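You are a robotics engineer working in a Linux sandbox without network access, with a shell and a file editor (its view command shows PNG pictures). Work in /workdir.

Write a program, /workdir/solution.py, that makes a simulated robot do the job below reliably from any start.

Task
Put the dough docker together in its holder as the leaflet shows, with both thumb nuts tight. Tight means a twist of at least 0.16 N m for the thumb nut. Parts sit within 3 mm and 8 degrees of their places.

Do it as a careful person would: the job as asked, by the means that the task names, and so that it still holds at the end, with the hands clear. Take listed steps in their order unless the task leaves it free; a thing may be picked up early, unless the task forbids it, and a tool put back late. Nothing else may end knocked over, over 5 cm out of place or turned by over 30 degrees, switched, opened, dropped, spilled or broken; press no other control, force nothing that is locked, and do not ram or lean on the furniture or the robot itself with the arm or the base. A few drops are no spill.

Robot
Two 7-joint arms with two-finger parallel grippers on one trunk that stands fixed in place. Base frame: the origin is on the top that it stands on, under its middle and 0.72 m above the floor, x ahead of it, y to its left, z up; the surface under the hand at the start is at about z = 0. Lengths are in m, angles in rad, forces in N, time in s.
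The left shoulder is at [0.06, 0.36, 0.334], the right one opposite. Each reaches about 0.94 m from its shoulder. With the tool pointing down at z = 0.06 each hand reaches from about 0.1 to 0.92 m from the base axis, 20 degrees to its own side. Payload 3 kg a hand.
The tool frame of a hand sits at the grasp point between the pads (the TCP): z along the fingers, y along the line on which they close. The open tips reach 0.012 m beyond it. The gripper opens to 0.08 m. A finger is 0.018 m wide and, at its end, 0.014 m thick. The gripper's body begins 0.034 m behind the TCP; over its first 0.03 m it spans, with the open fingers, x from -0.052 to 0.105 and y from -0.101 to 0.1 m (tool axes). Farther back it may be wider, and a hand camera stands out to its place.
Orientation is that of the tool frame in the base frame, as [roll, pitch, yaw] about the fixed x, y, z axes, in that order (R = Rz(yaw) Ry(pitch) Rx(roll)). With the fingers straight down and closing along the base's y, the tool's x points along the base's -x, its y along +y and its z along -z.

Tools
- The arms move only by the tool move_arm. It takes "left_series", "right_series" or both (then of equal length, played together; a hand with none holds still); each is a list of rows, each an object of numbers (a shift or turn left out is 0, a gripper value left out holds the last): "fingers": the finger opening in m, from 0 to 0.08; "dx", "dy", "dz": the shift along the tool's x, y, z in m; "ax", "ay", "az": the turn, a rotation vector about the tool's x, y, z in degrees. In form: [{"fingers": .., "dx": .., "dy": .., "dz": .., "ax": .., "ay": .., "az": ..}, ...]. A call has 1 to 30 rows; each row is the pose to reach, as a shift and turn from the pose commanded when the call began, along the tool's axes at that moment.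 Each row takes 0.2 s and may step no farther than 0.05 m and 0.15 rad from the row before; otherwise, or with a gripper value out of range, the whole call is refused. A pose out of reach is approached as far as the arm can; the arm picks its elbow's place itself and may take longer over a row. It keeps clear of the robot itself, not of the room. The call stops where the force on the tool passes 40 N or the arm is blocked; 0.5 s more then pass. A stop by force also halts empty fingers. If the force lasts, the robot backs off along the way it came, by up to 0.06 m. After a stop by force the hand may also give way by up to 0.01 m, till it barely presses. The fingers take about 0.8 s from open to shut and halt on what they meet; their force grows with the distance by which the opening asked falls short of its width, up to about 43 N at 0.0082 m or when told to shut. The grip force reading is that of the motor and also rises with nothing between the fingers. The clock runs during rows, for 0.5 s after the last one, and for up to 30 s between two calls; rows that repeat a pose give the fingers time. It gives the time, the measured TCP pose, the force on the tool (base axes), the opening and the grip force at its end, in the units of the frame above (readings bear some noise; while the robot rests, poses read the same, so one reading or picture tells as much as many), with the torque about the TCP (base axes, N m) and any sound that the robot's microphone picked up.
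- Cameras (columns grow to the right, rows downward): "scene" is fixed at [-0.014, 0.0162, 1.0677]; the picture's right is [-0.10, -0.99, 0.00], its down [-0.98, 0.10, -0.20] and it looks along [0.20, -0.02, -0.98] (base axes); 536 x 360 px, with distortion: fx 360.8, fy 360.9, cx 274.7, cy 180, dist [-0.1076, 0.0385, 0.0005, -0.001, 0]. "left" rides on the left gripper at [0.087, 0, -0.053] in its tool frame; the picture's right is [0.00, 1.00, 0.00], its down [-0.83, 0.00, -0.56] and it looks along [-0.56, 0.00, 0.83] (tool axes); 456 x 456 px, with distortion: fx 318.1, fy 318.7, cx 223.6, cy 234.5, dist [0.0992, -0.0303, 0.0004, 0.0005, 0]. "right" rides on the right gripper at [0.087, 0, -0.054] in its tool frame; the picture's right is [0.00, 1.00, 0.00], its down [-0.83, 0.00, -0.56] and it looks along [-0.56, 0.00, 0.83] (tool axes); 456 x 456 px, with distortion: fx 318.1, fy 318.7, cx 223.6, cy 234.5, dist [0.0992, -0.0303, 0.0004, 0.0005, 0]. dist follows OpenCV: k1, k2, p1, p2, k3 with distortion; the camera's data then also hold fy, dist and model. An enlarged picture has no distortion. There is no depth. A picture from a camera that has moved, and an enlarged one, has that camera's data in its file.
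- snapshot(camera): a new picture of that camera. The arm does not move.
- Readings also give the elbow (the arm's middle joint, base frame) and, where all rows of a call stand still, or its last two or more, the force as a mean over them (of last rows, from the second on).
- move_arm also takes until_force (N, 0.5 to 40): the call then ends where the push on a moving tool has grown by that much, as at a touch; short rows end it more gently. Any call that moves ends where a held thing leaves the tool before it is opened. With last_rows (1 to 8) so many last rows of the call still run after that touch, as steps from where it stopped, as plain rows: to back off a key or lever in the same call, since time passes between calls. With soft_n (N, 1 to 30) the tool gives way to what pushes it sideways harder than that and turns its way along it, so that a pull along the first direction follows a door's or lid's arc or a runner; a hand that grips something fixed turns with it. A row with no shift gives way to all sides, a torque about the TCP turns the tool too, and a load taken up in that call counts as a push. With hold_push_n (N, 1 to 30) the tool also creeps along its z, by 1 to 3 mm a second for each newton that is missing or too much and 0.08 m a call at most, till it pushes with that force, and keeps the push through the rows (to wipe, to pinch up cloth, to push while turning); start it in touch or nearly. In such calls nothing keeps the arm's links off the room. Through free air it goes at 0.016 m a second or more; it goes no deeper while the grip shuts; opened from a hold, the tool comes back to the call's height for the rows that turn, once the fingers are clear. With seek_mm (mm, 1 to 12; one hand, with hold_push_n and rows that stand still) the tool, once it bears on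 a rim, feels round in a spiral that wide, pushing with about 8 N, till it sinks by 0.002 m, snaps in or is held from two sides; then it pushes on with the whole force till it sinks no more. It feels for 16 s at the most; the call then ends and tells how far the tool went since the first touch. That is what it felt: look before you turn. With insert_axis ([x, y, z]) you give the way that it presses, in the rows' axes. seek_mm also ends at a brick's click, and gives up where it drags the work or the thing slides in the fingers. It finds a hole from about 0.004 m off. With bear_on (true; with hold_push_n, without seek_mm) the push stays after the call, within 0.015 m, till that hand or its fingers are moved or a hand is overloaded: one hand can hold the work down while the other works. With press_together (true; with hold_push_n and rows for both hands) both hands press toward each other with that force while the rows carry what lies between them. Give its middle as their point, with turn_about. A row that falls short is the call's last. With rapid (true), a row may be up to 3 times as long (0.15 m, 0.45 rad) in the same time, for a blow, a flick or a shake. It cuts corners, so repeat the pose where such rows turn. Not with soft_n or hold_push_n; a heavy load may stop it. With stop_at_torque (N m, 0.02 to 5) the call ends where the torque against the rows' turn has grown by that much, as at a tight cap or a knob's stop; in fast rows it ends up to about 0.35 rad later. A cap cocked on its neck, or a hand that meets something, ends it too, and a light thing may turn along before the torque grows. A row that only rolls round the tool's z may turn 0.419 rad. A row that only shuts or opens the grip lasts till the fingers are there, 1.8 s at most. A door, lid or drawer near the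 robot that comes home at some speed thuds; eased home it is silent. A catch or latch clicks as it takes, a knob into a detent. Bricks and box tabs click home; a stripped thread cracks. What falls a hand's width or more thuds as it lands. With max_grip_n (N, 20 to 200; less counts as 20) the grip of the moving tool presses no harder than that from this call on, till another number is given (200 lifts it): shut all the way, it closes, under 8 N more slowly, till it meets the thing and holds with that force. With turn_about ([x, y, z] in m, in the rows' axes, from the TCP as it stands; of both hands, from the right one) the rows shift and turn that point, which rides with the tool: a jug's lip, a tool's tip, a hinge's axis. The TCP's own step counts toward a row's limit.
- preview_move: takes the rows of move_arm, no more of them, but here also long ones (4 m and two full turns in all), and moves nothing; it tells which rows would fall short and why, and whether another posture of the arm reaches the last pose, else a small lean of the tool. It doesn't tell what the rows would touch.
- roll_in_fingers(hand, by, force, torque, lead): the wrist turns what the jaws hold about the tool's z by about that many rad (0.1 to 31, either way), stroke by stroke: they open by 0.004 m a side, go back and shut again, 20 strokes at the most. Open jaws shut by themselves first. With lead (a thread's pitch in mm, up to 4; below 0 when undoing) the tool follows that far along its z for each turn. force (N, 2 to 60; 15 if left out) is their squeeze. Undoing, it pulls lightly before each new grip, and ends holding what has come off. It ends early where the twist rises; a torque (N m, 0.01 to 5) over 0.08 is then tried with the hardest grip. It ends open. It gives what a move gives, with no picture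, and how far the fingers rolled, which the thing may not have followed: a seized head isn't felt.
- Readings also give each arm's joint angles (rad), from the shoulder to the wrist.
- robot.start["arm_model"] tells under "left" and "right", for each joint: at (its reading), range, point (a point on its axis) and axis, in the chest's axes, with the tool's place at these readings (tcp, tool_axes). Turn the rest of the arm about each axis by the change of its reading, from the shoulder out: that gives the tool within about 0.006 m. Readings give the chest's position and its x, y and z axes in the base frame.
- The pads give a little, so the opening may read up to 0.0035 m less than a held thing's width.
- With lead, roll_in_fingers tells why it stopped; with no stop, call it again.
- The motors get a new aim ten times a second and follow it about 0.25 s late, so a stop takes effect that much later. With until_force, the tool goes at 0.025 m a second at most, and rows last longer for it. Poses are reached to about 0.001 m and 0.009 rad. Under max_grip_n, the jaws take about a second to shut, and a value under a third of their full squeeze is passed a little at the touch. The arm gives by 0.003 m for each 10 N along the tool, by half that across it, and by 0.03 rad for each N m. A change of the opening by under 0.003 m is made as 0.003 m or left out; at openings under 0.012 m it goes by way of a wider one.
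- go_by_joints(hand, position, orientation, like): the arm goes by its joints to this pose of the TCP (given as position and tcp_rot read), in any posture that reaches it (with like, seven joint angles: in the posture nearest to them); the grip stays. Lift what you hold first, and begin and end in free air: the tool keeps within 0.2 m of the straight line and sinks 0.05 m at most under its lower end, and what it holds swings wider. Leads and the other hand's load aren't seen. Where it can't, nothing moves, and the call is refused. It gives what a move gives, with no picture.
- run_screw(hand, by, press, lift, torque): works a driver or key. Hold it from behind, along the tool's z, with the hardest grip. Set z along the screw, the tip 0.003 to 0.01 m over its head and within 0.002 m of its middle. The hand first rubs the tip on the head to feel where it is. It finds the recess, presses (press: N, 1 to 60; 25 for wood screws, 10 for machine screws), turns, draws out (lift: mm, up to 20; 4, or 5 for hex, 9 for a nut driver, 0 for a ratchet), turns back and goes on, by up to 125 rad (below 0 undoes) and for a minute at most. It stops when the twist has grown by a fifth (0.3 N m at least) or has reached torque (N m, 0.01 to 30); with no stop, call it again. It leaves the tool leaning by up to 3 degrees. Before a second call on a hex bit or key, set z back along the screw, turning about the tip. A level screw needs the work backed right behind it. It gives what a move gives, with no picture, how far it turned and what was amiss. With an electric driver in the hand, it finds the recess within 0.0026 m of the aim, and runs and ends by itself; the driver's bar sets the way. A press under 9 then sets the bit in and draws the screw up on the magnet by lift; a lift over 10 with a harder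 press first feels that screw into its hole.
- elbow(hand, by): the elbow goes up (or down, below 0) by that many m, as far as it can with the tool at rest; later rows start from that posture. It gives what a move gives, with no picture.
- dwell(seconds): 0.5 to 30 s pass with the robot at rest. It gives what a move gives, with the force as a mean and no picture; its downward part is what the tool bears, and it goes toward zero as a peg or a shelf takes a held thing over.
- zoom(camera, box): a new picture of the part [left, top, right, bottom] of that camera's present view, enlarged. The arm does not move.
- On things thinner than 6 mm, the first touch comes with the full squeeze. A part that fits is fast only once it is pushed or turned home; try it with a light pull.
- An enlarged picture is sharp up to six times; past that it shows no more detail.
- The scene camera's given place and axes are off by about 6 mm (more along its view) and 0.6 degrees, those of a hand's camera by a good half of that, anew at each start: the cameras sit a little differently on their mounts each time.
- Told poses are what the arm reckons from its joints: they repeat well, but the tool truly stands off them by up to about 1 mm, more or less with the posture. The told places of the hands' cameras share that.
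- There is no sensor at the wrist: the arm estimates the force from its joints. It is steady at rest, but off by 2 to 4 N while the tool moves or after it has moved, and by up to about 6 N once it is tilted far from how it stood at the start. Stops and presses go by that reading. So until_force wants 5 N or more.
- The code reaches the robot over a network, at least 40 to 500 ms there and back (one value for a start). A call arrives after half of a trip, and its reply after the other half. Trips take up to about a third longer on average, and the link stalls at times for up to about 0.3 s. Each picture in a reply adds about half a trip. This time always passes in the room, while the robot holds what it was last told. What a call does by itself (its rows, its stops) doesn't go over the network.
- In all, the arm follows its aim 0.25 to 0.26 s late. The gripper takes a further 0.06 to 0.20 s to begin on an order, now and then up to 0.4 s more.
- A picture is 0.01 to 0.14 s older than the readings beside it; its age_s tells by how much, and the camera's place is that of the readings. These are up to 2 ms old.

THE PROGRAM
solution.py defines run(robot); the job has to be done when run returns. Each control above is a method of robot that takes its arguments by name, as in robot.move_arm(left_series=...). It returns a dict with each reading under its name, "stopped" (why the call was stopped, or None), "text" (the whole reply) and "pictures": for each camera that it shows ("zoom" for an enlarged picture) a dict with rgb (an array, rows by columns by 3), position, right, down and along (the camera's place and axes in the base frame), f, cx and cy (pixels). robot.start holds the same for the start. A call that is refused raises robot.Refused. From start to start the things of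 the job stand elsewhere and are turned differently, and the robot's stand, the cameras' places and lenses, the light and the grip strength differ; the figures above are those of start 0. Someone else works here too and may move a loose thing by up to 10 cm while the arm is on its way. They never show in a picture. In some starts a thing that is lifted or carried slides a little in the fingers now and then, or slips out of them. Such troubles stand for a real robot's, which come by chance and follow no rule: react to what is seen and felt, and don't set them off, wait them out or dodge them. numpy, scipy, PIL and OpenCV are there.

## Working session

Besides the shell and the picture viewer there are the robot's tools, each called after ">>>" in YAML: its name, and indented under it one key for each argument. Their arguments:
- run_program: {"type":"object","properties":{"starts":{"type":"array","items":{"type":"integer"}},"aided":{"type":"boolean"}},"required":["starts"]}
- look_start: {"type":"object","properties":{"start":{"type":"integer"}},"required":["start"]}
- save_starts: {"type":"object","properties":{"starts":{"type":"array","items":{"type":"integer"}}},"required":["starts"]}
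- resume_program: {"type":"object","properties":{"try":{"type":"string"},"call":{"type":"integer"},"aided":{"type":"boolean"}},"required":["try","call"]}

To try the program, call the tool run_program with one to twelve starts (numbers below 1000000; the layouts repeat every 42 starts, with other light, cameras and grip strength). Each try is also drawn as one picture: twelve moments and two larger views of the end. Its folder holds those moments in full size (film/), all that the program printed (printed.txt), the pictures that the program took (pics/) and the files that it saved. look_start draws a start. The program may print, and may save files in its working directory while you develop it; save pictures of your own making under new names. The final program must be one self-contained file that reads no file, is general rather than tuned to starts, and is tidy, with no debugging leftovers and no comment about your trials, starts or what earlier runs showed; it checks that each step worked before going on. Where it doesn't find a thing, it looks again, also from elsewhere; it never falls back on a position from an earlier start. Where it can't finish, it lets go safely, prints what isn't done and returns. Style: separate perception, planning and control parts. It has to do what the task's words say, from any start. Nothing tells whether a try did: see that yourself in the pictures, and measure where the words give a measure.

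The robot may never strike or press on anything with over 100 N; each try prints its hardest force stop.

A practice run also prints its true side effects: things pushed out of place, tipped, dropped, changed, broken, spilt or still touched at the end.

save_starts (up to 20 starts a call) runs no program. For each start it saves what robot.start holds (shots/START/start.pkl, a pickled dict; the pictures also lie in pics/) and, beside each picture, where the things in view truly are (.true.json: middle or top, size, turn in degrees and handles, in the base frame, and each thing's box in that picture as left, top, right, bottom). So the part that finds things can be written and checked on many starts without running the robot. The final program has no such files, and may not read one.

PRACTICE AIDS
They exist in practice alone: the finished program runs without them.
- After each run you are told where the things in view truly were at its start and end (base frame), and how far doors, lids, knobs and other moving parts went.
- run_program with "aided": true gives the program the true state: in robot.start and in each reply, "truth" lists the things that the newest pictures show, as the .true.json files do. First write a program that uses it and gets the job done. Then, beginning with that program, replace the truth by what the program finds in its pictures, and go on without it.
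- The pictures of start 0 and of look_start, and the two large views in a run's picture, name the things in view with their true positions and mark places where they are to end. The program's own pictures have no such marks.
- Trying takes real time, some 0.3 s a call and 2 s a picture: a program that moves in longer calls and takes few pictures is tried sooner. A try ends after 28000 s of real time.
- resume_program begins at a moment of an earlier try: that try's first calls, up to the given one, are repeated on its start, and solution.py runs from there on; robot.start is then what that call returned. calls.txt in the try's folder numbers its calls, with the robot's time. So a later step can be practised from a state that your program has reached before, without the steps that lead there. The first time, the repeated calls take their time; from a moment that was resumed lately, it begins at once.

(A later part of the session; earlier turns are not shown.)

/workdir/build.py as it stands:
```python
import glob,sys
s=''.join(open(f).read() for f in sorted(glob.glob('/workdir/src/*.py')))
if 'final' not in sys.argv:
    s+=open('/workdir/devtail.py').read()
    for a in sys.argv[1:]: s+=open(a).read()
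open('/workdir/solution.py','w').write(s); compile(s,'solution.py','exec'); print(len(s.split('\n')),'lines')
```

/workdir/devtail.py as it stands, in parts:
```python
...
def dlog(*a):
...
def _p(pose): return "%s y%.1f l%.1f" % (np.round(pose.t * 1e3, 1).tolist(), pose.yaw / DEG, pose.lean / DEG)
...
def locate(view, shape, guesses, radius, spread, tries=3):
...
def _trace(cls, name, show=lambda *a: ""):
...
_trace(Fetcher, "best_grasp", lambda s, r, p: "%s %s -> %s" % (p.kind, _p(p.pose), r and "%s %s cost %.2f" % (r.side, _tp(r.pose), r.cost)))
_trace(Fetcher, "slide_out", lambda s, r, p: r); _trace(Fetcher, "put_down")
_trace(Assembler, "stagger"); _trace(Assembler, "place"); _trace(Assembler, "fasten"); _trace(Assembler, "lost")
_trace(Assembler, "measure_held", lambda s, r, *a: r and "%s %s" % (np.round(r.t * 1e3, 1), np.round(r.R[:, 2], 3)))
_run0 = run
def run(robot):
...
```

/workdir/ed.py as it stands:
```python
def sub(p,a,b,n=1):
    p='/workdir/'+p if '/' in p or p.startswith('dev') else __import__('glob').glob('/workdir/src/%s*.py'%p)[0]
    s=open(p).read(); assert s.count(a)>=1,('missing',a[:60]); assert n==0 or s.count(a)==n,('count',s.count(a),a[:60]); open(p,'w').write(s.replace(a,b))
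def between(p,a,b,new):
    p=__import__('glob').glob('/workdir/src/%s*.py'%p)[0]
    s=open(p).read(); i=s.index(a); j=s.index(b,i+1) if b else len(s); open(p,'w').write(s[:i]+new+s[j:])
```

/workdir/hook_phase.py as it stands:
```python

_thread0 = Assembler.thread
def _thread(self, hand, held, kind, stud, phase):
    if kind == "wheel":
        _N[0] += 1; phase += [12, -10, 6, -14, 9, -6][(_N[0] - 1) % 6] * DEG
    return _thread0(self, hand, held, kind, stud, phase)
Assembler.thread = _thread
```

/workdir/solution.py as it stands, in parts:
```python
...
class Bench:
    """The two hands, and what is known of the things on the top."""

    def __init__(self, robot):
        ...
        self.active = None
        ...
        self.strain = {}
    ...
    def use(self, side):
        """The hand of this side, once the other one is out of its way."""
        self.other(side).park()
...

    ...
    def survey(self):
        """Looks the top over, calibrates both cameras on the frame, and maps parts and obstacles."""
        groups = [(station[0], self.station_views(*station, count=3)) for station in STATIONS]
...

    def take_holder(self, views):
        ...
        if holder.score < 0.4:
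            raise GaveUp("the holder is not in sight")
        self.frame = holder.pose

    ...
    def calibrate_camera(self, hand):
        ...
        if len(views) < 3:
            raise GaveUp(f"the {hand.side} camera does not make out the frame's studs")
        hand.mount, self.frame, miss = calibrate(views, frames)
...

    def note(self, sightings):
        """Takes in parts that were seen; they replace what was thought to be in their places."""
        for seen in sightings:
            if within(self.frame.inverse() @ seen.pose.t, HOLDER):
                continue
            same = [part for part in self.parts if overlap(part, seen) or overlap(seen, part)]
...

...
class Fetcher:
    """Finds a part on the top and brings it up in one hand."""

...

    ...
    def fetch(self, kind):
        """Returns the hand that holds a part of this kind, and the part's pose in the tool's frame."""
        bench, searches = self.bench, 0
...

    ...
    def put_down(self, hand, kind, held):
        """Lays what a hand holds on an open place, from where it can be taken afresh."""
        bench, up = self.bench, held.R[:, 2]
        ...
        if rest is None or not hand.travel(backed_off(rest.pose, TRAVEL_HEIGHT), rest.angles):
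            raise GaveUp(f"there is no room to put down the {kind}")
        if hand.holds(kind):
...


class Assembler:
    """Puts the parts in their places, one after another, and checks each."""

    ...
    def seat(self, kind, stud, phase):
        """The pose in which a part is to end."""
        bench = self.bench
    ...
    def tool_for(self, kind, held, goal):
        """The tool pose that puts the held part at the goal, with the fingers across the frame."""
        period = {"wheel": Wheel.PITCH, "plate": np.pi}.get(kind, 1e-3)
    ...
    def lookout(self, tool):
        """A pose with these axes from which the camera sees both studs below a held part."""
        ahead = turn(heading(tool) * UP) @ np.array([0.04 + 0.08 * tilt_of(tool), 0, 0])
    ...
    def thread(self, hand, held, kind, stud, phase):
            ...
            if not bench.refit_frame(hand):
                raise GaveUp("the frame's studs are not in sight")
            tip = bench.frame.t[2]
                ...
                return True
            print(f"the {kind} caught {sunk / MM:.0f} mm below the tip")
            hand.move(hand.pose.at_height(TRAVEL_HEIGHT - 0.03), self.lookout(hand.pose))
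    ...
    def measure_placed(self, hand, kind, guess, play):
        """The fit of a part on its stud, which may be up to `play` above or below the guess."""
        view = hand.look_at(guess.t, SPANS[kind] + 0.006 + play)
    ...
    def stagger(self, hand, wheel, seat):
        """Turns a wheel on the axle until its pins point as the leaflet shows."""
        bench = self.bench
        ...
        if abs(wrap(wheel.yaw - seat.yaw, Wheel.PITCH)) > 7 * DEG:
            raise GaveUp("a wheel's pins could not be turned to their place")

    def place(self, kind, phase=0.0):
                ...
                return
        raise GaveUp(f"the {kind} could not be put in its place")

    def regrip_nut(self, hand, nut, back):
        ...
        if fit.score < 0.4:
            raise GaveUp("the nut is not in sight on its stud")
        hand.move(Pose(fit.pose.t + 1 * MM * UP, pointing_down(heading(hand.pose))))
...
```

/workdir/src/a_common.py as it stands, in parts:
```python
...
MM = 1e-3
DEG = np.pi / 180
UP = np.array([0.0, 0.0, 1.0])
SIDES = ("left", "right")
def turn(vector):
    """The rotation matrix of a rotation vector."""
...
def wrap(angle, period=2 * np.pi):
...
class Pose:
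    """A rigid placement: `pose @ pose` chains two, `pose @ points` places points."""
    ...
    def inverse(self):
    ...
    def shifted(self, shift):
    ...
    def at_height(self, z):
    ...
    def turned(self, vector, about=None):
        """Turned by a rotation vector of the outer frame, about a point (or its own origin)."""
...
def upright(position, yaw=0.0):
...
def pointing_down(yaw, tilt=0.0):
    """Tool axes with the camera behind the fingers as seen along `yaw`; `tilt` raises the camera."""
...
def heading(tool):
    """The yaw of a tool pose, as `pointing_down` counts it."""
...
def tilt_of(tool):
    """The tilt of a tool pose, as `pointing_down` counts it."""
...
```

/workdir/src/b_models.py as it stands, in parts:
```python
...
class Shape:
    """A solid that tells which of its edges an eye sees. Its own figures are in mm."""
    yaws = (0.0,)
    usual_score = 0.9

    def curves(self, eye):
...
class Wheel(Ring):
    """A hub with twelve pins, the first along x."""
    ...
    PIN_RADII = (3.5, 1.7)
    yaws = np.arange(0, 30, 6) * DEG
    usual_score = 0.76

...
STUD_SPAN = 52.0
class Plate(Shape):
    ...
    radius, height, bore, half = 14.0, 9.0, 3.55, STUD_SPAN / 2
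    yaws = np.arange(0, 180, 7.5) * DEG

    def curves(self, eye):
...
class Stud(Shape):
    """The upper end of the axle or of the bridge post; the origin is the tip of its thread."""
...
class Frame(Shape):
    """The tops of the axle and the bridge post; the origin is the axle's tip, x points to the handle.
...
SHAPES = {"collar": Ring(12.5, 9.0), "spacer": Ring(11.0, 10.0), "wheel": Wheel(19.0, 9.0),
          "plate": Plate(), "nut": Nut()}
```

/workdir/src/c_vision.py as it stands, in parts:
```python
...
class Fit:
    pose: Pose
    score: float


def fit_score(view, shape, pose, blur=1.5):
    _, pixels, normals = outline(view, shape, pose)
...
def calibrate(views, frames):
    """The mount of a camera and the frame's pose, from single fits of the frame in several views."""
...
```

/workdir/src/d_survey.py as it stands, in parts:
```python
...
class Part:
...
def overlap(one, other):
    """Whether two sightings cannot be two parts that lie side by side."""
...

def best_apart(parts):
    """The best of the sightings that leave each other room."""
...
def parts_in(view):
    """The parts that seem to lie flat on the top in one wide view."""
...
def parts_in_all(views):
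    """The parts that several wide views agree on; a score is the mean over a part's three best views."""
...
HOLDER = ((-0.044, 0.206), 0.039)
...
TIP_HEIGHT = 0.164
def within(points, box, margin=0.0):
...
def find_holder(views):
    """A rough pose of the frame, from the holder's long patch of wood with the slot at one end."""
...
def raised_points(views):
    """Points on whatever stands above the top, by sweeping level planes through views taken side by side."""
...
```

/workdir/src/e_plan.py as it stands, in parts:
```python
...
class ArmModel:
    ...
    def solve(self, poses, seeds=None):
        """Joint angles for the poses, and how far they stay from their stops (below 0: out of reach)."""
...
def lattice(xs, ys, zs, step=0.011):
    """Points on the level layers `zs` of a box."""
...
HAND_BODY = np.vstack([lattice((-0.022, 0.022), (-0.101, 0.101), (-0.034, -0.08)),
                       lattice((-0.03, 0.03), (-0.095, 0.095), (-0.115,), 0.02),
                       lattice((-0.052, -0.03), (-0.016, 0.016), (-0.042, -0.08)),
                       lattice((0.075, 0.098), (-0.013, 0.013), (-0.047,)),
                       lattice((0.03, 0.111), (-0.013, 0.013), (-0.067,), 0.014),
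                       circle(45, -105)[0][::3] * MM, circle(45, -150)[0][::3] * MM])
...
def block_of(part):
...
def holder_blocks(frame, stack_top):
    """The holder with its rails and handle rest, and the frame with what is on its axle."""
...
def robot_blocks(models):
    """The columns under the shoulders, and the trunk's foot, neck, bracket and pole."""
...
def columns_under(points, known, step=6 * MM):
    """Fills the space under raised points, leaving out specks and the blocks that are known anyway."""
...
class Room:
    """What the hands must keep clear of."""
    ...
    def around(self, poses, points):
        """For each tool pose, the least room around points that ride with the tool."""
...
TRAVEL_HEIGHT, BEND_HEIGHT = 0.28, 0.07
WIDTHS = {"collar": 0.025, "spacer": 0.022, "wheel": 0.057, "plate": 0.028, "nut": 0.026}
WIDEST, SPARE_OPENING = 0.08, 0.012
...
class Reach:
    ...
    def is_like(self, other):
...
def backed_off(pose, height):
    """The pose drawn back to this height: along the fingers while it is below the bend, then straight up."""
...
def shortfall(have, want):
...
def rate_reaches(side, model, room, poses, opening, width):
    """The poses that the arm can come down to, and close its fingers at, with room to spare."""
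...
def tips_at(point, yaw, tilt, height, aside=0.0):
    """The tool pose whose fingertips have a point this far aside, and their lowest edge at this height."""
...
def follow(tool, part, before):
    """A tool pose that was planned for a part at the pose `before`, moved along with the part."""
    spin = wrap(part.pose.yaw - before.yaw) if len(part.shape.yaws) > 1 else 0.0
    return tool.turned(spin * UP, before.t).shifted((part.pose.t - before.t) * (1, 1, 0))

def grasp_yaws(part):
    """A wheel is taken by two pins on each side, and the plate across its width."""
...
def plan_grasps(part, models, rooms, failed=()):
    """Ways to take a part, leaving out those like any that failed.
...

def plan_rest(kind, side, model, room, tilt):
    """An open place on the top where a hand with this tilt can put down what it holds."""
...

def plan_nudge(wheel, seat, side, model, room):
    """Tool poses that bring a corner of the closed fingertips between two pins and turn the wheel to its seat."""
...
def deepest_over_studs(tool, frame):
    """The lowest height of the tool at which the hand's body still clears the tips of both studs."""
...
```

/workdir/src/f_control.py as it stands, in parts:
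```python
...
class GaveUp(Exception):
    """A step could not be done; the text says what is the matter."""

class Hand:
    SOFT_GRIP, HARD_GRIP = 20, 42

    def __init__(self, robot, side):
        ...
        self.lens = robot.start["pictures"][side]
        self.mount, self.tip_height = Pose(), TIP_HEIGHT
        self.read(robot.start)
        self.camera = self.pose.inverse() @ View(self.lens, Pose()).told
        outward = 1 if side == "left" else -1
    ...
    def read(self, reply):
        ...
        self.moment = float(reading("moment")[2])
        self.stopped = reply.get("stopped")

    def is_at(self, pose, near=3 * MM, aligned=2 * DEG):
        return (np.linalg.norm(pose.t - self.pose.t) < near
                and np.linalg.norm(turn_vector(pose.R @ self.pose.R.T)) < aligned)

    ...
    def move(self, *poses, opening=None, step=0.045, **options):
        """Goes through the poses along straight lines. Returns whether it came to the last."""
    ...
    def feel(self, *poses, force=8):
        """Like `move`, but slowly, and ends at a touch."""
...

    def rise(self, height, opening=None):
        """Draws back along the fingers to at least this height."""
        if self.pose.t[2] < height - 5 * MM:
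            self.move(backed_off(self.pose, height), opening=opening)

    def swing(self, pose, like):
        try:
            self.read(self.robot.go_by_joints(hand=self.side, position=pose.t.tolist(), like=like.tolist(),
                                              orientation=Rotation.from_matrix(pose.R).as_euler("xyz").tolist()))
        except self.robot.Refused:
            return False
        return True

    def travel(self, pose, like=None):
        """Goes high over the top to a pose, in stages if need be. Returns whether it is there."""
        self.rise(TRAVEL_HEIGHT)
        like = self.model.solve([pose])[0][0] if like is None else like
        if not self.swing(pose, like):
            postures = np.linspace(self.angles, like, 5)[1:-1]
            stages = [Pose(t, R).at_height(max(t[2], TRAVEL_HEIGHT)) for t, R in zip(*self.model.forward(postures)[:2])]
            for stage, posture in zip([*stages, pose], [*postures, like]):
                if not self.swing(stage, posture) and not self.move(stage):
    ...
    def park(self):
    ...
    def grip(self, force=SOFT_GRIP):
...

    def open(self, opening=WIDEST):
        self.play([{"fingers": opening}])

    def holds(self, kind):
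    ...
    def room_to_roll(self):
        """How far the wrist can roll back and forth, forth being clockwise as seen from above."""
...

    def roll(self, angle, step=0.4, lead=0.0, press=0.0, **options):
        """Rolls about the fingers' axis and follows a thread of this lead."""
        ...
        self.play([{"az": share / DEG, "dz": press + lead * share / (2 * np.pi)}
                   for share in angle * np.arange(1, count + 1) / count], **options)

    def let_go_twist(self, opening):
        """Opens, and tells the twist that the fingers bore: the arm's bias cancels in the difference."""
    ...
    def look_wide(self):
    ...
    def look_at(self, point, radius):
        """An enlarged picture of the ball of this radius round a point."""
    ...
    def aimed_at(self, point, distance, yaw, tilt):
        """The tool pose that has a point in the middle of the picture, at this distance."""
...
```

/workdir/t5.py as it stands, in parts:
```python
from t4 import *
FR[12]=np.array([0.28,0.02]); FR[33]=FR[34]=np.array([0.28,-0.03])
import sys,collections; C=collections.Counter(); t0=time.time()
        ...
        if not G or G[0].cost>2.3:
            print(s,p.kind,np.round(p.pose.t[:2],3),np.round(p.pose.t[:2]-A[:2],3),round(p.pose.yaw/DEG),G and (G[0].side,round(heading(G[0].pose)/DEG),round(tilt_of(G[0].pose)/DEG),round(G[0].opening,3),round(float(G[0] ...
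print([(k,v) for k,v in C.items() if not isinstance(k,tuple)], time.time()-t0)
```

```bash
cd /workdir; cp -r src /tmp/src_v1; python3 - <<'E'
from ed import *
# models
sub('b','''    yaws = (0.0,)
    usual_score = 0.9
''','''    yaws, period = (0.0,), 0.0
    usual_score = 0.9
''')
sub('b','''    yaws = np.arange(0, 30, 6) * DEG
''','''    yaws, period = np.arange(0, 30, 6) * DEG, PITCH
''')
sub('b','''    yaws = np.arange(0, 180, 7.5) * DEG
''','''    yaws, period = np.arange(0, 180, 7.5) * DEG, np.pi
''')
sub('b','''    """A solid that tells which of its edges an eye sees. Its own figures are in mm."""''','''    """A solid that tells which of its edges an eye sees. Its own figures are in mm.

    It looks the same after a turn by `period` about its z axis, or after any turn if that is 0.
    """''')
# planning
sub('e','''    spin = wrap(part.pose.yaw - before.yaw) if len(part.shape.yaws) > 1 else 0.0
''','''    spin = wrap(part.pose.yaw - before.yaw, part.shape.period) if part.shape.period else 0.0
''')
between('e','def plan_rest','def plan_nudge','''def plan_pushes(part, models, rooms, failed=()):
    """Ways to push a part out into the open with closed fingertips, as (reach, shift) pairs, the best first."""
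    block, top = block_of(part), next(iter(rooms.values()))
    middles = part.pose @ np.outer(np.linspace(-1, 1, 5) * block.half[0], (1, 0, 0)) - 4 * MM * UP
    pushes = []
    for yaw in part.pose.yaw + np.arange(12) * np.pi / 6:
        ahead = turn(yaw * UP)[:, 0]
        behind = block.radius + np.max((middles - part.pose.t) @ ahead) + 0.005
        shift = 0.06 * ahead
        if top.distance(middles + np.linspace(0.2, 0.9, 5)[:, None, None] * shift).min() < block.radius:
            continue
        openness = top.distance(middles + shift + 0.06 * UP).min()
        poses = [tips_at(part.pose.t - (behind + half) * ahead, yaw + quarter * np.pi / 2, tilt * DEG, 0.002)
                 for quarter, half in enumerate((0.01, 0.014) * 2) for tilt in (0, -14, -25, 20, 40)]
        for side, room in rooms.items():
            for reach in sorted(rate_reaches(side, models[side], room, poses, 0.0, 0.0), key=lambda reach: reach.cost)[:2]:
                way = rate_reaches(side, models[side], room, [reach.pose.shifted(share * shift) for share in (0.5, 1)], 0.0, 0.0)
                if len(way) == 2 and not any(reach.is_like(other) for other in failed):
                    pushes.append((max(stop.cost for stop in (reach, *way)) - 30 * openness, reach, shift))
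    return [push[1:] for push in sorted(pushes, key=lambda push: push[0])]


def plan_rests(kind, side, model, room, tilt):
    """Open places on the top where a hand with this tilt can put down what it holds, the best first."""
    spots = lattice((0.15, 0.55), (-0.36, 0.36), (0.005,), 0.02)
    reach = {"wheel": 0.029, "plate": 0.05}.get(kind, 0.013)
    costs = (2 * shortfall(room.distance(spots) - reach, 0.04) + 3 * shortfall(room.distance(spots + 0.05 * UP), 0.12)
             + 0.3 * np.abs(spots[:, 1]))
    rests = []
    for i in [i for i in np.argsort(costs) if room.distance(spots[i]) > reach + 0.008][:60:2]:
        poses = [Pose(spots[i] + 0.01 * UP, pointing_down(yaw, tilt)) for yaw in np.arange(6) * np.pi / 3]
        for rest in rate_reaches(side, model, room, poses, WIDTHS[kind] + SPARE_OPENING, 0.0):
            rest.cost += costs[i]
            rests.append(rest)
    return sorted(rests, key=lambda rest: rest.cost)


''')
# control
sub('f','''class Hand:
    SOFT_GRIP, HARD_GRIP = 20, 42
''','''class Slipped(Exception):
    """What a hand carried is no longer between its fingers."""


class Hand:
    SOFT_GRIP, HARD_GRIP = 20, 42
    GENTLE_STEP = 0.012
''')
sub('f','''        self.mount, self.tip_height = Pose(), TIP_HEIGHT
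''','''        self.mount, self.tip_height = Pose(), TIP_HEIGHT
        self.load = None
''')
sub('f','''        self.stopped = reply.get("stopped")
''','''        self.stopped = reply.get("stopped")
        if self.load and not self.holds(self.load):
            kind, self.load = self.load, None
            raise Slipped(f"the {kind} slipped out of the {self.side} hand")
''')
between('f','    def rise(','    def swing','''    def rise(self, height, opening=None):
        """Draws back to at least this height."""
        if self.pose.t[2] < height - 5 * MM:
            bend = np.clip(BEND_HEIGHT, self.pose.t[2], height)
            self.move(backed_off(self.pose, bend), backed_off(self.pose, height), opening=opening)

    def sink(self, pose, opening=None):
        """Comes down to a pose from above it, gently. Returns whether it is there."""
        heights = (self.pose.t[2] - 0.02, max(BEND_HEIGHT, pose.t[2]))
        return self.move(*(backed_off(pose, height) for height in heights), pose, opening=opening, step=self.GENTLE_STEP)

''')
sub('f','''        self.rise(TRAVEL_HEIGHT)
        like =''','''        self.rise(TRAVEL_HEIGHT)
        if self.pose.t[2] < TRAVEL_HEIGHT - 0.04:
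            away = (self.pose.t - self.model.points[0]) * (1, 1, 0)
            if not self.move(self.pose.shifted(0.04 * away / np.linalg.norm(away)).at_height(TRAVEL_HEIGHT), step=self.GENTLE_STEP):
                return False
        like =''')
sub('f','''    def open(self, opening=WIDEST):
''','''    def open(self, opening=WIDEST):
        self.load = None
''')
sub('f','''    def roll(self, angle, step=0.4, lead=0.0, press=0.0, **options):''','''    def roll(self, angle, step=0.4, lead=0.0, press=0.0):''')
sub('f','''np.arange(1, count + 1) / count], **options)

    def let_go''','''np.arange(1, count + 1) / count])

    def let_go''')
sub('d','''    score: float

    @property''','''    score: float
    snags: int = 0

    @property''')
E
cat > src/g_job.py <<'E'


# ======================================================================================
# The job
# ======================================================================================

ORDER = ("collar", *("wheel", "spacer") * 5, "wheel", "collar", "plate", "nut", "nut")
AXLE_LENGTH = 0.1435
PLATE_DEPTH = 0.010
LOOSE_NUT_RISE = 0.0116
THREAD_LEAD = 1 * MM
TWIST_WANTED = 0.23
STATIONS = (("right", 0.42, -0.28, 15), ("right", 0.22, -0.28, 30), ("right", 0.22, -0.04, 30),
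            ("left", 0.42, -0.02, 15), ("left", 0.42, 0.22, 15), ("left", 0.22, 0.22, 30))
STATION_HEIGHT = 0.45
SPANS = {"collar": 0.014, "spacer": 0.013, "wheel": 0.03, "plate": 0.041, "nut": 0.016}
SURE = 0.75


class Bench:
    """The two hands, and what is known of the things on the top."""

    def __init__(self, robot):
        self.hands = {side: Hand(robot, side) for side in SIDES}
        self.models = {side: hand.model for side, hand in self.hands.items()}
        self.active = None
        self.frame, self.columns, self.parts = None, None, []
        self.to_do = list(ORDER)
        self.stack_depth, self.nuts_on = AXLE_LENGTH, []
        self.strain = {}

    def other(self, side):
        return self.hands[SIDES[1 - SIDES.index(side)]]

    def use(self, side):
        """The hand of this side, once the other one is out of its way."""
        self.other(side).park()
        self.active = side
        return self.hands[side]

    def stud(self, index):
        return self.frame @ Pose([index * STUD_SPAN * MM, 0, 0])

    def rooms(self, without=None):
        top = self.frame.t[2] - self.stack_depth + 0.02 * bool(self.nuts_on)
        blocks = robot_blocks(self.models.values()) + holder_blocks(self.frame, top)
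        blocks += [block_of(part) for part in self.parts if part is not without]
        return {side: Room(blocks, self.columns, self.other(side).parked_balls) for side in SIDES}

    def station_views(self, side, x, y, tilt, count=3):
        hand = self.use(side)
        R = pointing_down(0, tilt * DEG)
        pose = Pose((x, y, STATION_HEIGHT) - R @ hand.camera.t, R)
        if not hand.travel(pose):
            return []
        if hand.width < WIDEST - 5 * MM:
            hand.open()
        views = [hand.look_wide()]
        for shift in ((0.045, 0, 0), (0, 0.045, 0))[:count - 1]:
            hand.move(pose.shifted(shift))
            views.append(hand.look_wide())
        return views

    def survey(self):
        """Looks the top over, calibrates both cameras on the frame, and maps parts and obstacles."""
        groups = [(station[0], self.station_views(*station)) for station in STATIONS]
        views = [view for _, group in groups for view in group]
        self.take_holder(views)
        for side in SIDES:
            self.calibrate_camera(self.use(side))
        for side, group in groups:
            for view in group:
                view.camera = view.told @ self.hands[side].mount
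        at_axle = Pose(self.frame.t, pointing_down(0)).at_height(0.135)
        self.strain = {side: float(shortfall(model.solve([at_axle])[1][0], 0.2)) for side, model in self.models.items()}
        raised = np.vstack([raised_points(group) for _, group in groups if group])
        known = robot_blocks(self.models.values()) + holder_blocks(self.frame, 0.0)
        self.note(parts_in_all(views))
        self.columns = cKDTree(columns_under(raised, known + [block_of(part) for part in self.parts if part.score > 0.8]))

    def take_holder(self, views):
        holder = find_holder(views)
        if holder.score < 0.3:
            raise GaveUp("the holder is not in sight")
        self.frame = holder.pose

    def frame_shape(self):
        depth = self.stack_depth / MM
        bare = [min(45.0, depth), 40.0 if depth > Stud.LENGTH - 3 else depth]
        return Frame([0 if index in self.nuts_on else length for index, length in enumerate(bare)])

    def frame_view(self, hand, radius):
        return hand.look_at(self.frame @ (np.array([STUD_SPAN / 2, 0, -12]) * MM), radius)

    def sight_frame(self, hand, wanted):
        """Views of the studs from several sides, with the fit of the frame in each."""
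        inward = -1 if hand.side == "left" else 1
        views, frames = [], []
        for distance, yaw, tilt in ((0.17, 0, 10), (0.3, 0, 20), (0.15, 45, 30), (0.13, 90, 0), (0.13, 40, -5), (0.13, -15, 0)):
            middle = self.frame @ np.array([STUD_SPAN * MM / 2, 0, 0])
            pose = hand.aimed_at(middle, distance, inward * yaw * DEG, tilt * DEG)
            if not views and not hand.travel(pose.at_height(max(pose.t[2], TRAVEL_HEIGHT))):
                continue
            if not hand.move(pose):
                continue
            view = self.frame_view(hand, 0.05 if views else 0.06)
            guesses = [self.frame.turned(yaw * DEG * UP, middle) for yaw in ((0,) if views else range(-9, 10, 3))]
            fit = locate(view, self.frame_shape(), guesses, 0.012 if views else 0.025, (0.01, 0.01, 0.004, 0.02, 0.02, 0.1))
            if fit.score > 0.45:
                views.append(view)
                frames.append(fit.pose)
                self.frame = frames[0]
            if len(views) == wanted:
                break
        return views, frames

    def calibrate_camera(self, hand):
        for _ in range(3):
            views, frames = self.sight_frame(hand, 6)
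            if len(views) >= 3:
                hand.mount, self.frame, miss = calibrate(views, frames)
                hand.tip_height = self.frame.t[2]
                if miss < 0.6 * MM:
                    return
            hand.mount = Pose()
            self.find_holder_again()
            self.use(hand.side)
        raise GaveUp(f"the {hand.side} camera does not make out the frame's studs")

    def find_holder_again(self):
        self.take_holder([view for station in STATIONS for view in self.station_views(*station, count=2)])

    def refit_frame(self, hand):
        """Measures the frame anew, for it has play in its holder. Returns whether it is in sight."""
        guess = self.frame.at_height(hand.tip_height)
        for radius in (0.004, 0.02):
            fit = locate(self.frame_view(hand, 0.04 + radius), self.frame_shape(), [guess], radius,
                         (0.005, 0.005, 0.0003, 0.015, 0.015, 0.03))
            if fit.score > 0.45:
                self.frame = fit.pose
                return True
        return False

    def recover_frame(self):
        """Finds the frame again, in case its holder was moved."""
        self.find_holder_again()
        if not self.sight_frame(self.hands[self.active], 1)[0]:
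            raise GaveUp("the frame's studs are not in sight")

    def note(self, sightings):
        """Takes in parts that were seen; they replace what was thought to be in their places.

        Returns whether any of them is news.
        """
        news = False
        for seen in sightings:
            if within(self.frame.inverse() @ seen.pose.t, HOLDER):
                continue
            same = [part for part in self.parts if overlap(part, seen) or overlap(seen, part)]
            if len(same) == 1 and same[0].kind == seen.kind:
                news |= differs(same[0], seen.pose)
                same[0].pose, same[0].score = seen.pose, max(seen.score, same[0].score)
            elif seen.score > 0.8 or not same:
                self.parts = [part for part in self.parts if part not in same] + [seen]
                news = True
        return news

    def glance(self, hand):
        return self.note([part for part in parts_in(hand.look_wide()) if part.score > SURE])

    def lacks(self, kind):
        """Whether fewer parts of this kind are known than are still to be put on."""
        return sum(part.kind == kind and part.score > SURE for part in self.parts) < self.to_do.count(kind)

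    def search(self, kind):
        """Looks from one station after another, the nearest first, until no part of this kind is lacking."""
        here = self.hands[self.active].pose.t[:2]
        for station in sorted(STATIONS, key=lambda station: (station[0] != self.active, np.linalg.norm(here - station[1:3]))):
            if self.lacks(kind):
                self.note(parts_in_all(self.station_views(*station)))


class Fetcher:
    """Finds a part on the top and brings it up in one hand."""

    def __init__(self, bench):
        self.bench = bench
        self.failed, self.searched = [], set()

    def choose(self, kind):
        """The part to take next: a sure one near the axle, where the room shrinks as the stack grows."""
        bench = self.bench
        if bench.lacks(kind) and (kind not in self.searched or not any(part.kind == kind for part in bench.parts)):
            bench.search(kind)
            self.searched.add(kind)
        parts = [part for part in bench.parts if part.kind == kind]
        if not parts:
            raise GaveUp(f"no {kind} is in sight")
        return min(parts, key=lambda part: (part.score < SURE, part.snags, np.linalg.norm(part.pose.t[:2] - bench.frame.t[:2])))

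    def best_grasp(self, part):
        bench = self.bench

        def effort(grasp):
            return grasp.cost + bench.strain[grasp.side] + 0.1 * (grasp.side != bench.active)

        return min(plan_grasps(part, bench.models, bench.rooms(part), self.failed), key=effort, default=None)

    def fetch(self, kind):
        """Returns the hand that holds a part of this kind, and the part's pose in the tool's frame."""
        bench = self.bench
        for _ in range(20):
            part = self.choose(kind)
            planned, grasp = part.pose, self.best_grasp(part)
            if grasp is None and part.score < SURE:
                bench.parts.remove(part)
            elif grasp is None:
                self.push_out(part)
            elif self.hover(grasp) and not bench.glance(bench.hands[grasp.side]):
                held = self.pick(part, planned, grasp)
                if held:
                    return bench.hands[grasp.side], held
        raise GaveUp(f"no {kind} could be picked up")

    def hover(self, reach):
        """Goes above a reach with open fingers. Returns whether the arm came there."""
        hand = self.bench.use(reach.side)
        hand.rise(TRAVEL_HEIGHT, WIDEST)
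        if hand.width < WIDEST - 5 * MM:
            hand.open()
        there = hand.travel(backed_off(reach.pose, TRAVEL_HEIGHT), reach.angles)
        if not there:
            self.failed.append(reach)
        return there

    def measure(self, hand, part):
        """Measures a part from close by. Returns whether it is there."""
        view = hand.look_at(part.pose.t, SPANS[part.kind] + 0.008)
        guesses = [part.pose.turned(yaw * DEG * UP) for yaw in ((-5, 0, 5) if part.shape.period else (0,))]
        fit = locate(view, part.shape, guesses, 0.008, (0.01, 0.01, 0.001, 0.01, 0.01, 0.1))
        there = fit.score > 0.55 * part.shape.usual_score and abs(fit.pose.t[2] - part.pose.t[2]) < 3 * MM
        if there:
            part.pose = fit.pose
        return there

    def pick(self, part, planned, grasp):
        """Takes a part with a grasp made for it at the pose `planned`. Returns its pose in the hand, or None."""
        bench, hand = self.bench, self.bench.hands[grasp.side]
        above = backed_off(follow(grasp.pose, part, planned), grasp.pose.t[2] + 0.03)
        if not hand.sink(above, grasp.opening):
            self.failed.append(grasp)
        elif not self.measure(hand, part):
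            bench.parts.remove(part)
            self.searched.discard(part.kind)
        else:
            pose = follow(grasp.pose, part, planned)
            hand.feel(backed_off(pose, pose.t[2] + 0.022), pose)
            if hand.is_at(pose, 2.5 * MM):
                hand.grip()
                if hand.holds(part.kind):
                    bench.parts.remove(part)
                    hand.load, held = part.kind, hand.pose.inverse() @ part.pose
                    return held.shifted((0, -held.t[1], 0))
                hand.open(grasp.opening)
            part.snags += 1
            if part.snags > 1:
                self.failed.append(grasp)
        hand.rise(TRAVEL_HEIGHT)
        hand.open()
        bench.glance(hand)
        return None

    def push_out(self, part):
        """Pushes a part that the fingers have no room to take out into the open."""
        bench = self.bench
        part.snags += 1
        for reach, shift in plan_pushes(part, bench.models, bench.rooms(part), self.failed)[:1]:
            hand = bench.hands[reach.side]
            if self.hover(reach) and not bench.glance(hand):
                hand.grip()
                if hand.sink(backed_off(reach.pose, reach.pose.t[2] + 0.015)) and hand.feel(reach.pose):
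                    hand.feel(reach.pose.shifted(shift), force=10)
                    part.pose = part.pose.shifted(0.9 * (hand.pose.t - reach.pose.t) * (1, 1, 0))
                    hand.move(hand.pose.shifted(-0.1 * shift))
                self.failed.append(reach)
                hand.rise(TRAVEL_HEIGHT)
                hand.open()
                bench.glance(hand)

    def put_down(self, hand, held):
        """Lays what a hand holds on an open place, from where it can be taken afresh."""
        bench, kind, up = self.bench, hand.load, held.R[:, 2]
        tilt = np.clip(np.arctan2(up[0], -up[2]), -25 * DEG, 44 * DEG)
        tried = []
        for rest in plan_rests(kind, hand.side, hand.model, bench.rooms()[hand.side], tilt):
            if len(tried) == 6 or any(np.linalg.norm(rest.pose.t - other.pose.t) < 0.05 for other in tried):
                continue
            tried.append(rest)
            if hand.travel(backed_off(rest.pose, TRAVEL_HEIGHT), rest.angles) and hand.sink(backed_off(rest.pose, 0.04)):
                hand.feel(backed_off(rest.pose, 0.0145), force=6)
                lying = hand.pose @ held
                bench.parts.append(Part(kind, upright([*lying.t[:2], SHAPES[kind].height * MM], lying.yaw), SURE + 0.01))
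                hand.open(rest.opening)
                hand.rise(TRAVEL_HEIGHT)
                return
        raise GaveUp(f"there is no room to put down the {kind}")


class Assembler:
    """Puts the parts in their places, one after another, and checks each."""

    def __init__(self, bench):
        self.bench, self.fetcher = bench, Fetcher(bench)
        self.held = None

    def seat(self, kind, stud, phase):
        """The pose in which a part is to end."""
        bench = self.bench
        frame = upright(bench.stud(stud).t, bench.frame.yaw + phase)
        depth = Stud.LENGTH * MM if kind == "plate" else bench.stack_depth
        if kind == "plate":
            frame = Pose((bench.stud(0).t + bench.stud(1).t) / 2, frame.R)
        return frame.shifted((SHAPES[kind].height * MM - depth) * UP)

    def tool_for(self, kind, goal):
        """The tool pose that puts the held part at the goal, with the fingers across the frame."""
        period = SHAPES[kind].period or 1e-3
        tool = goal @ self.held.inverse()
        off = wrap(self.bench.frame.yaw - heading(tool))
        return tool.turned(period * np.round(off / period) * UP, goal.t)

    def suits(self, hand, tool):
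        """Whether the part lies in the fingers so that the hand can lower it at this pose."""
        return (-5 * DEG < tilt_of(tool) < 20 * DEG and abs(tool.R[2, 1]) < 0.2 and abs(self.held.t[0]) < 0.014
                and hand.model.solve([tool.at_height(TRAVEL_HEIGHT), tool.at_height(0.135)])[1].min() > 0.03)

    def lookout(self, tool):
        """A pose with these axes from which the camera sees both studs below a held part."""
        ahead = turn(heading(tool) * UP) @ np.array([0.04 + 0.08 * tilt_of(tool), 0, 0])
        return Pose(self.bench.frame.t + ahead, tool.R).at_height(TRAVEL_HEIGHT)

    def measure_held(self, hand):
        """Measures how the part lies in the fingers now."""
        shape, guess = SHAPES[hand.load], hand.pose @ self.held
        for reach in (0.008, 0.014):
            view = hand.look_at(guess.t, SPANS[hand.load] + reach)
            fit = locate(view, shape, [guess], reach, (0.004, 0.004, 0.002, 0.1, 0.1, 0.1))
            if fit.score > 0.45 * shape.usual_score:
                self.held = hand.pose.inverse() @ fit.pose
                return

    def sight_studs(self, hand):
        """Measures the frame from the lookout, or from beside it. Returns whether it is in sight."""
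        lookout = hand.pose
        return any(hand.move(lookout.shifted(shift)) and self.bench.refit_frame(hand) if any(shift) else self.bench.refit_frame(hand)
                   for shift in ((0, 0, 0), (0.02, 0.02, 0), (0.02, -0.02, 0.02)))

    def thread(self, hand, kind, stud, phase):
        """Carries the held part to its stud, lowers it and lets go. Returns whether it came to that."""
        bench, height = self.bench, SHAPES[kind].height * MM
        for _ in range(4):
            tool = self.tool_for(kind, self.seat(kind, stud, phase))
            if not (self.suits(hand, tool) and hand.travel(self.lookout(tool))):
                break
            if not self.sight_studs(hand):
                self.fetcher.put_down(hand, self.held)
                bench.recover_frame()
                return False
            tip, seat = bench.frame.t[2], self.seat(kind, stud, phase)
            for gap in (0.015, 0.005):
                self.measure_held(hand)
                above = self.tool_for(kind, seat.at_height(tip + height + gap))
                if not (self.suits(hand, above) and hand.move(above, step=Hand.GENTLE_STEP)):
                    break
            else:
                seated = self.tool_for(kind, seat)
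                end = seated.at_height(max(seated.t[2] + 0.7 * MM, deepest_over_studs(seated, bench.frame)))
                hand.feel(end)
                sunk = tip + height - (hand.pose @ self.held).t[2]
                if hand.pose.t[2] < end.t[2] + 2.5 * MM or (kind == "nut" and sunk > 2.8 * MM):
                    hand.open(WIDTHS[kind] + SPARE_OPENING)
                    return True
                print(f"the {kind} caught {sunk / MM:.0f} mm below the tip")
                hand.move(hand.pose.at_height(tip + 0.04), step=0.005)
        self.fetcher.put_down(hand, self.held)
        return False

    def measure_placed(self, hand, kind, guess, play):
        """The fit of a part on its stud, which may be up to `play` above or below the guess."""
        view = hand.look_at(guess.t, SPANS[kind] + 0.006 + play)
        shape = SHAPES[kind]
        guesses = [guess.shifted(rise * UP).turned(yaw * UP) for rise in np.arange(-play, play + 1e-4, 1.5 * MM)
                   for yaw in (shape.yaws - 12 * DEG if kind == "wheel" else (0,))]
        best = sorted(guesses, key=lambda pose: -fit_score(view, shape, pose, 3.0))[:3]
        return max((locate(view, shape, [pose], 0.002, (0.001, 0.001, 0.002, 0.03, 0.03, 0.1), tries=1) for pose in best),
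                   key=lambda fit: fit.score)

    def inspect(self, hand, kind, seat):
        """The pose of a part that is seen to be down on its seat, or None if no view shows it there."""
        hand.rise(self.bench.frame.t[2] + 0.05, WIDEST)
        for yaw in (None, 25, -25):
            if yaw is not None:
                pose = hand.aimed_at(seat.t, 0.22, self.bench.frame.yaw + yaw * DEG, 0.0)
                if not hand.travel(pose.at_height(TRAVEL_HEIGHT)):
                    continue
            fit = self.measure_placed(hand, kind, seat, 3 * MM)
            if fit.score > 0.45 * SHAPES[kind].usual_score and abs(fit.pose.t[2] - seat.t[2]) < 2 * MM:
                return fit.pose
        return None

    def put_on(self, kind, stud, phase=0.0):
        """Sets a part of this kind on a stud. Returns the hand that did it and where the part is seen."""
        bench = self.bench
        for _ in range(10):
            try:
                hand, self.held = self.fetcher.fetch(kind)
                if not self.thread(hand, kind, stud, phase):
                    continue
            except Slipped as slip:
                print(slip)
                hand = bench.hands[bench.active]
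                hand.open()
            if np.linalg.norm((hand.pose.t - bench.stud(stud).t)[:2]) < 0.06:
                seat = self.seat(kind, stud, phase)
                placed = self.inspect(hand, kind, seat.at_height(bench.frame.t[2] + LOOSE_NUT_RISE) if kind == "nut" else seat)
                if placed:
                    return hand, placed
            self.fetcher.searched.discard(kind)
            hand.rise(TRAVEL_HEIGHT)
            bench.glance(hand)
        raise GaveUp(f"the {kind} could not be put in its place")

    def stagger(self, hand, seat):
        """Turns a wheel on the axle until its pins point as the leaflet shows."""
        bench, errors = self.bench, []
        for _ in range(6):
            wheel = self.inspect(hand, "wheel", seat)
            if wheel is None:
                raise GaveUp("a wheel is not seen in its place on the axle")
            errors.append(abs(wrap(wheel.yaw - seat.yaw, Wheel.PITCH)))
            if errors[-1] < (3 if len(errors) < 4 else 6) * DEG:
                return
            nudge = plan_nudge(wheel, seat, hand.side, hand.model, bench.rooms()[hand.side])
            if nudge is None or not hand.travel(backed_off(nudge[0].pose, TRAVEL_HEIGHT), nudge[0].angles):
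                hand = bench.use(bench.other(hand.side).side)
                hand.travel(self.lookout(Pose(R=pointing_down(bench.frame.yaw))))
                continue
            way = nudge[1]
            hand.grip()
            if hand.sink(backed_off(way[0], way[0].t[2] + 0.012)) and hand.feel(way[0]):
                hand.feel(*way[1:3], force=6)
                hand.move(way[3], step=0.005)
            hand.rise(bench.frame.t[2] + 0.05)
            hand.open()
        raise GaveUp("a wheel's pins could not be turned to their place")

    def regrip_nut(self, hand, nut, back, force):
        """Winds the open hand back, centres it on the nut and grips. Returns the nut's pose."""
        hand.roll(back)
        for _ in range(3):
            fit = self.measure_placed(hand, "nut", nut, 1.5 * MM)
            if fit.score > 0.4:
                hand.move(Pose(fit.pose.t + 1 * MM * UP, pointing_down(heading(hand.pose))))
                hand.grip(force)
                return upright(fit.pose.t)
            hand.roll(0.4)
        raise GaveUp("the nut is not in sight on its stud")

    def tighten(self, hand, nut, seat):
        """Turns a nut down in a grip that slips before the thread can suffer. Returns the twist that it bears.

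        The twist reading is rough, so it has to pass the mark twice, with the nut down on the plate.
        """
        opening, force, twist, passed = WIDTHS["nut"] + 0.01, 30, 0.0, []
        hand.move(Pose(nut.t + 1 * MM * UP, pointing_down(heading(hand.pose))), opening=opening, step=0.005)
        for _ in range(30):
            biting = twist > 0.12 or bool(passed)
            back, forth = hand.room_to_roll()
            nut = self.regrip_nut(hand, nut, min(0.0, forth - 1.5) if biting else back, force)
            if biting:
                hand.roll(0.7, step=0.08)
            else:
                hand.roll(hand.room_to_roll()[1], lead=THREAD_LEAD, press=0.5 * MM)
            twist = hand.let_go_twist(opening)
            if twist > TWIST_WANTED and nut.t[2] < seat.t[2] + 1.5 * MM:
                passed.append(twist)
                if len(passed) == 2:
                    return min(passed)
            elif biting and twist > 0.08:
                force = min(force + 3, Hand.HARD_GRIP)
            elif twist < 0.06:
                passed = []
        raise GaveUp("a nut does not come tight")

    def assemble(self):
        bench, wheel_seat = self.bench, None
        while bench.to_do:
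            kind = bench.to_do[0]
            if kind == "nut":
                stud = 1 - len(bench.nuts_on)
                hand, nut = self.put_on(kind, stud)
                bench.nuts_on.append(stud)
                print(f"nut tight with {self.tighten(hand, nut, self.seat(kind, stud, 0.0)):.2f} N m")
            else:
                phase = Wheel.PITCH / 2 * (kind == "wheel" and bench.to_do.count(kind) % 2)
                hand, _ = self.put_on(kind, 0, phase)
                if kind == "wheel":
                    wheel_seat = self.seat(kind, 0, phase)
                if wheel_seat and kind != "plate":
                    self.stagger(hand, wheel_seat)
                bench.stack_depth = PLATE_DEPTH if kind == "plate" else bench.stack_depth - SHAPES[kind].height * MM
            bench.to_do.pop(0)

    def clear_hands(self):
        """Puts down what a hand still holds, and draws both hands away."""
        for hand in self.bench.hands.values():
            try:
                if hand.load:
                    self.fetcher.put_down(hand, self.held)
            except (GaveUp, Slipped) as trouble:
                print(trouble)
                hand.load = None
                hand.feel(hand.pose.at_height(0.02), force=6)
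            if hand.width < WIDEST - 5 * MM:
                hand.open(min(hand.width + SPARE_OPENING, WIDEST))
            hand.rise(TRAVEL_HEIGHT)


def run(robot):
    bench = Bench(robot)
    assembler = Assembler(bench)
    try:
        bench.survey()
        assembler.assemble()
    except (GaveUp, robot.Refused) as trouble:
        print(f"Not done, because {trouble}. Still to do: {', '.join(bench.to_do)}.")
    finally:
        assembler.clear_hands()
E
python3 - <<'E'
from ed import *
sub('d','''def best_apart(parts):''','''def differs(part, pose):
    """Whether a pose is further from a part's than two sightings of it would be."""
    spin = wrap(pose.yaw - part.pose.yaw, part.shape.period) if part.shape.period else 0.0
    return bool(np.linalg.norm((pose.t - part.pose.t)[:2]) > 6 * MM or abs(spin) > 8 * DEG)


def best_apart(parts):''')
s=open('devtail.py').read()
i=s.index('_trace(Fetcher, "slide_out"'); j=s.index('_run0 = run')
s=s[:i]+'''_trace(Fetcher, "push_out"); _trace(Fetcher, "put_down"); _trace(Bench, "recover_frame")
_trace(Assembler, "stagger"); _trace(Assembler, "put_on"); _trace(Assembler, "tighten")
_trace(Assembler, "measure_held", lambda s, r, *a: "%s %s" % (np.round(s.held.t * 1e3, 1), np.round(s.held.R[:, 2], 3)))
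_twist0 = Hand.let_go_twist
def _twist(self, o):
    t = _twist0(self, o); dlog("twist %.2f" % t); return t
Hand.let_go_twist = _twist
_note0 = Bench.note
def _note(self, seen):
    old = list(self.parts); r = _note0(self, seen)
    if r and old: dlog("news", [(p.kind, round(p.score, 2), _p(p.pose)) for p in self.parts if p not in old], "gone", [(p.kind, _p(p.pose)) for p in old if p not in self.parts])
    return r
Bench.note = _note
'''+s[j:]
open('devtail.py','w').write(s)
open('hook_phase.py','w').write('''
_thread0 = Assembler.thread
def _thread(self, hand, kind, stud, phase):
    if kind == "wheel":
        _N[0] += 1; phase += [12, -10, 6, -14, 9, -6][(_N[0] - 1) % 6] * DEG
    return _thread0(self, hand, kind, stud, phase)
Assembler.thread = _thread
''')
s=open('t5.py').read()
s=s.replace("FR[12]=np.array([0.28,0.02])","FR[12]=np.array([0.28,0.07])").replace(",flush=True)\n",""",flush=True)
        if not G:
            t=time.time(); S=plan_pushes(p,models,rooms); print('  push',len(S),[(r.side,np.round(r.pose.t,3),round(heading(r.pose)/DEG),round(tilt_of(r.pose)/DEG),round(float(r.cost),1),np.round(sh,3)) for r,sh in S[:2]],time.time()-t)
""")
open('t5.py','w').write(s)
E
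python3 build.py; python3 t5.py "(12,20)"
```

```text
1800 lines
20 spacer [ 0.014 -0.189] [-0.216 -0.109] -93 ('right', 60, 44, 0.08, 2.6)
20 plate [ 0.339 -0.173] [ 0.109 -0.093] 0 []
  push 6 [('left', array([ 0.28 , -0.177,  0.016]), 90, -14, 0.2, array([0.06, 0.  , 0.  ])), ('left', array([ 0.398, -0.179,  0.017]), 90, -25, 0.5, array([-0.06,  0.  ,  0.  ]))] 1.2400662899017334
[(0, 21), (44, 6), (14, 3), (-18, 1), (None, 1)] 21.216638565063477
```

```bash
cd /workdir; python3 - <<'E'
from ed import *
between('e','def plan_pushes','def plan_rests','''def plan_pushes(part, models, rooms, failed=()):
    """Ways to push a part out into the open with closed fingertips, as (reach, shift) pairs, the best first."""
    block, top = block_of(part), next(iter(rooms.values()))
    middles = part.pose @ np.outer(np.linspace(-1, 1, 5) * block.half[0], (1, 0, 0)) - 4 * MM * UP
    pushes = []
    for yaw in part.pose.yaw + np.arange(12) * np.pi / 6:
        ahead = turn(yaw * UP)[:, 0]
        shifts = [length * ahead for length in (0.02, 0.035, 0.05, 0.065)]
        free = np.cumprod([top.distance(middles + shift).min() > block.radius + 0.004 for shift in shifts])
        if not free[0]:
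            continue
        shift = shifts[free.sum() - 1]
        holds = [tips_at(part.pose.t + shift, grasp_yaw, 0.0, 0.002) for grasp_yaw in grasp_yaws(part)]
        openness = min(top.around(holds, HAND_BODY).max(), 0.03)
        behind = block.radius + np.max((middles - part.pose.t) @ ahead) + 0.005
        poses = [tips_at(part.pose.t - (behind + half) * ahead, yaw + quarter * np.pi / 2, tilt * DEG, 0.002)
                 for quarter, half in enumerate((0.01, 0.014) * 2) for tilt in (0, -14, -25, 20, 40)]
        for side, room in rooms.items():
            for reach in sorted(rate_reaches(side, models[side], room, poses, 0.0, 0.0), key=lambda reach: reach.cost)[:2]:
                way = rate_reaches(side, models[side], room, [reach.pose.shifted(share * shift) for share in (0.5, 1.1)], 0.0, 0.0)
                if len(way) == 2 and not any(reach.is_like(other) for other in failed):
                    pushes.append((max(stop.cost for stop in (reach, *way)) - 100 * openness, reach, shift + 0.005 * ahead))
    return [push[1:] for push in sorted(pushes, key=lambda push: push[0])]


''')
between('g','    def sight_studs','    def thread','''    def sight_studs(self, hand):
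        """Measures the frame from the lookout, or from beside it. Returns whether it is in sight."""
        lookout = hand.pose
        return self.bench.refit_frame(hand) or any(hand.move(lookout.shifted(shift)) and self.bench.refit_frame(hand)
                                                   for shift in ((0.02, 0.02, 0), (0.02, -0.02, 0.02)))

''')
E
python3 build.py; python3 t5.py "(20,)"
```

```text
1803 lines
20 spacer [ 0.014 -0.189] [-0.216 -0.109] -93 ('right', 60, 44, 0.08, 2.6)
20 plate [ 0.339 -0.173] [ 0.109 -0.093] 0 []
  push 19 [('left', array([ 0.339, -0.148,  0.016]), 90, -14, 1.0, array([-0.  , -0.04,  0.  ])), ('left', array([ 0.339, -0.15 ,  0.017]), 90, -25, 1.1, array([-0.  , -0.04,  0.  ]))] 2.8573665618896484
[(0, 9), (44, 3), (-18, 1), (14, 2), (None, 1)] 16.13329029083252
```

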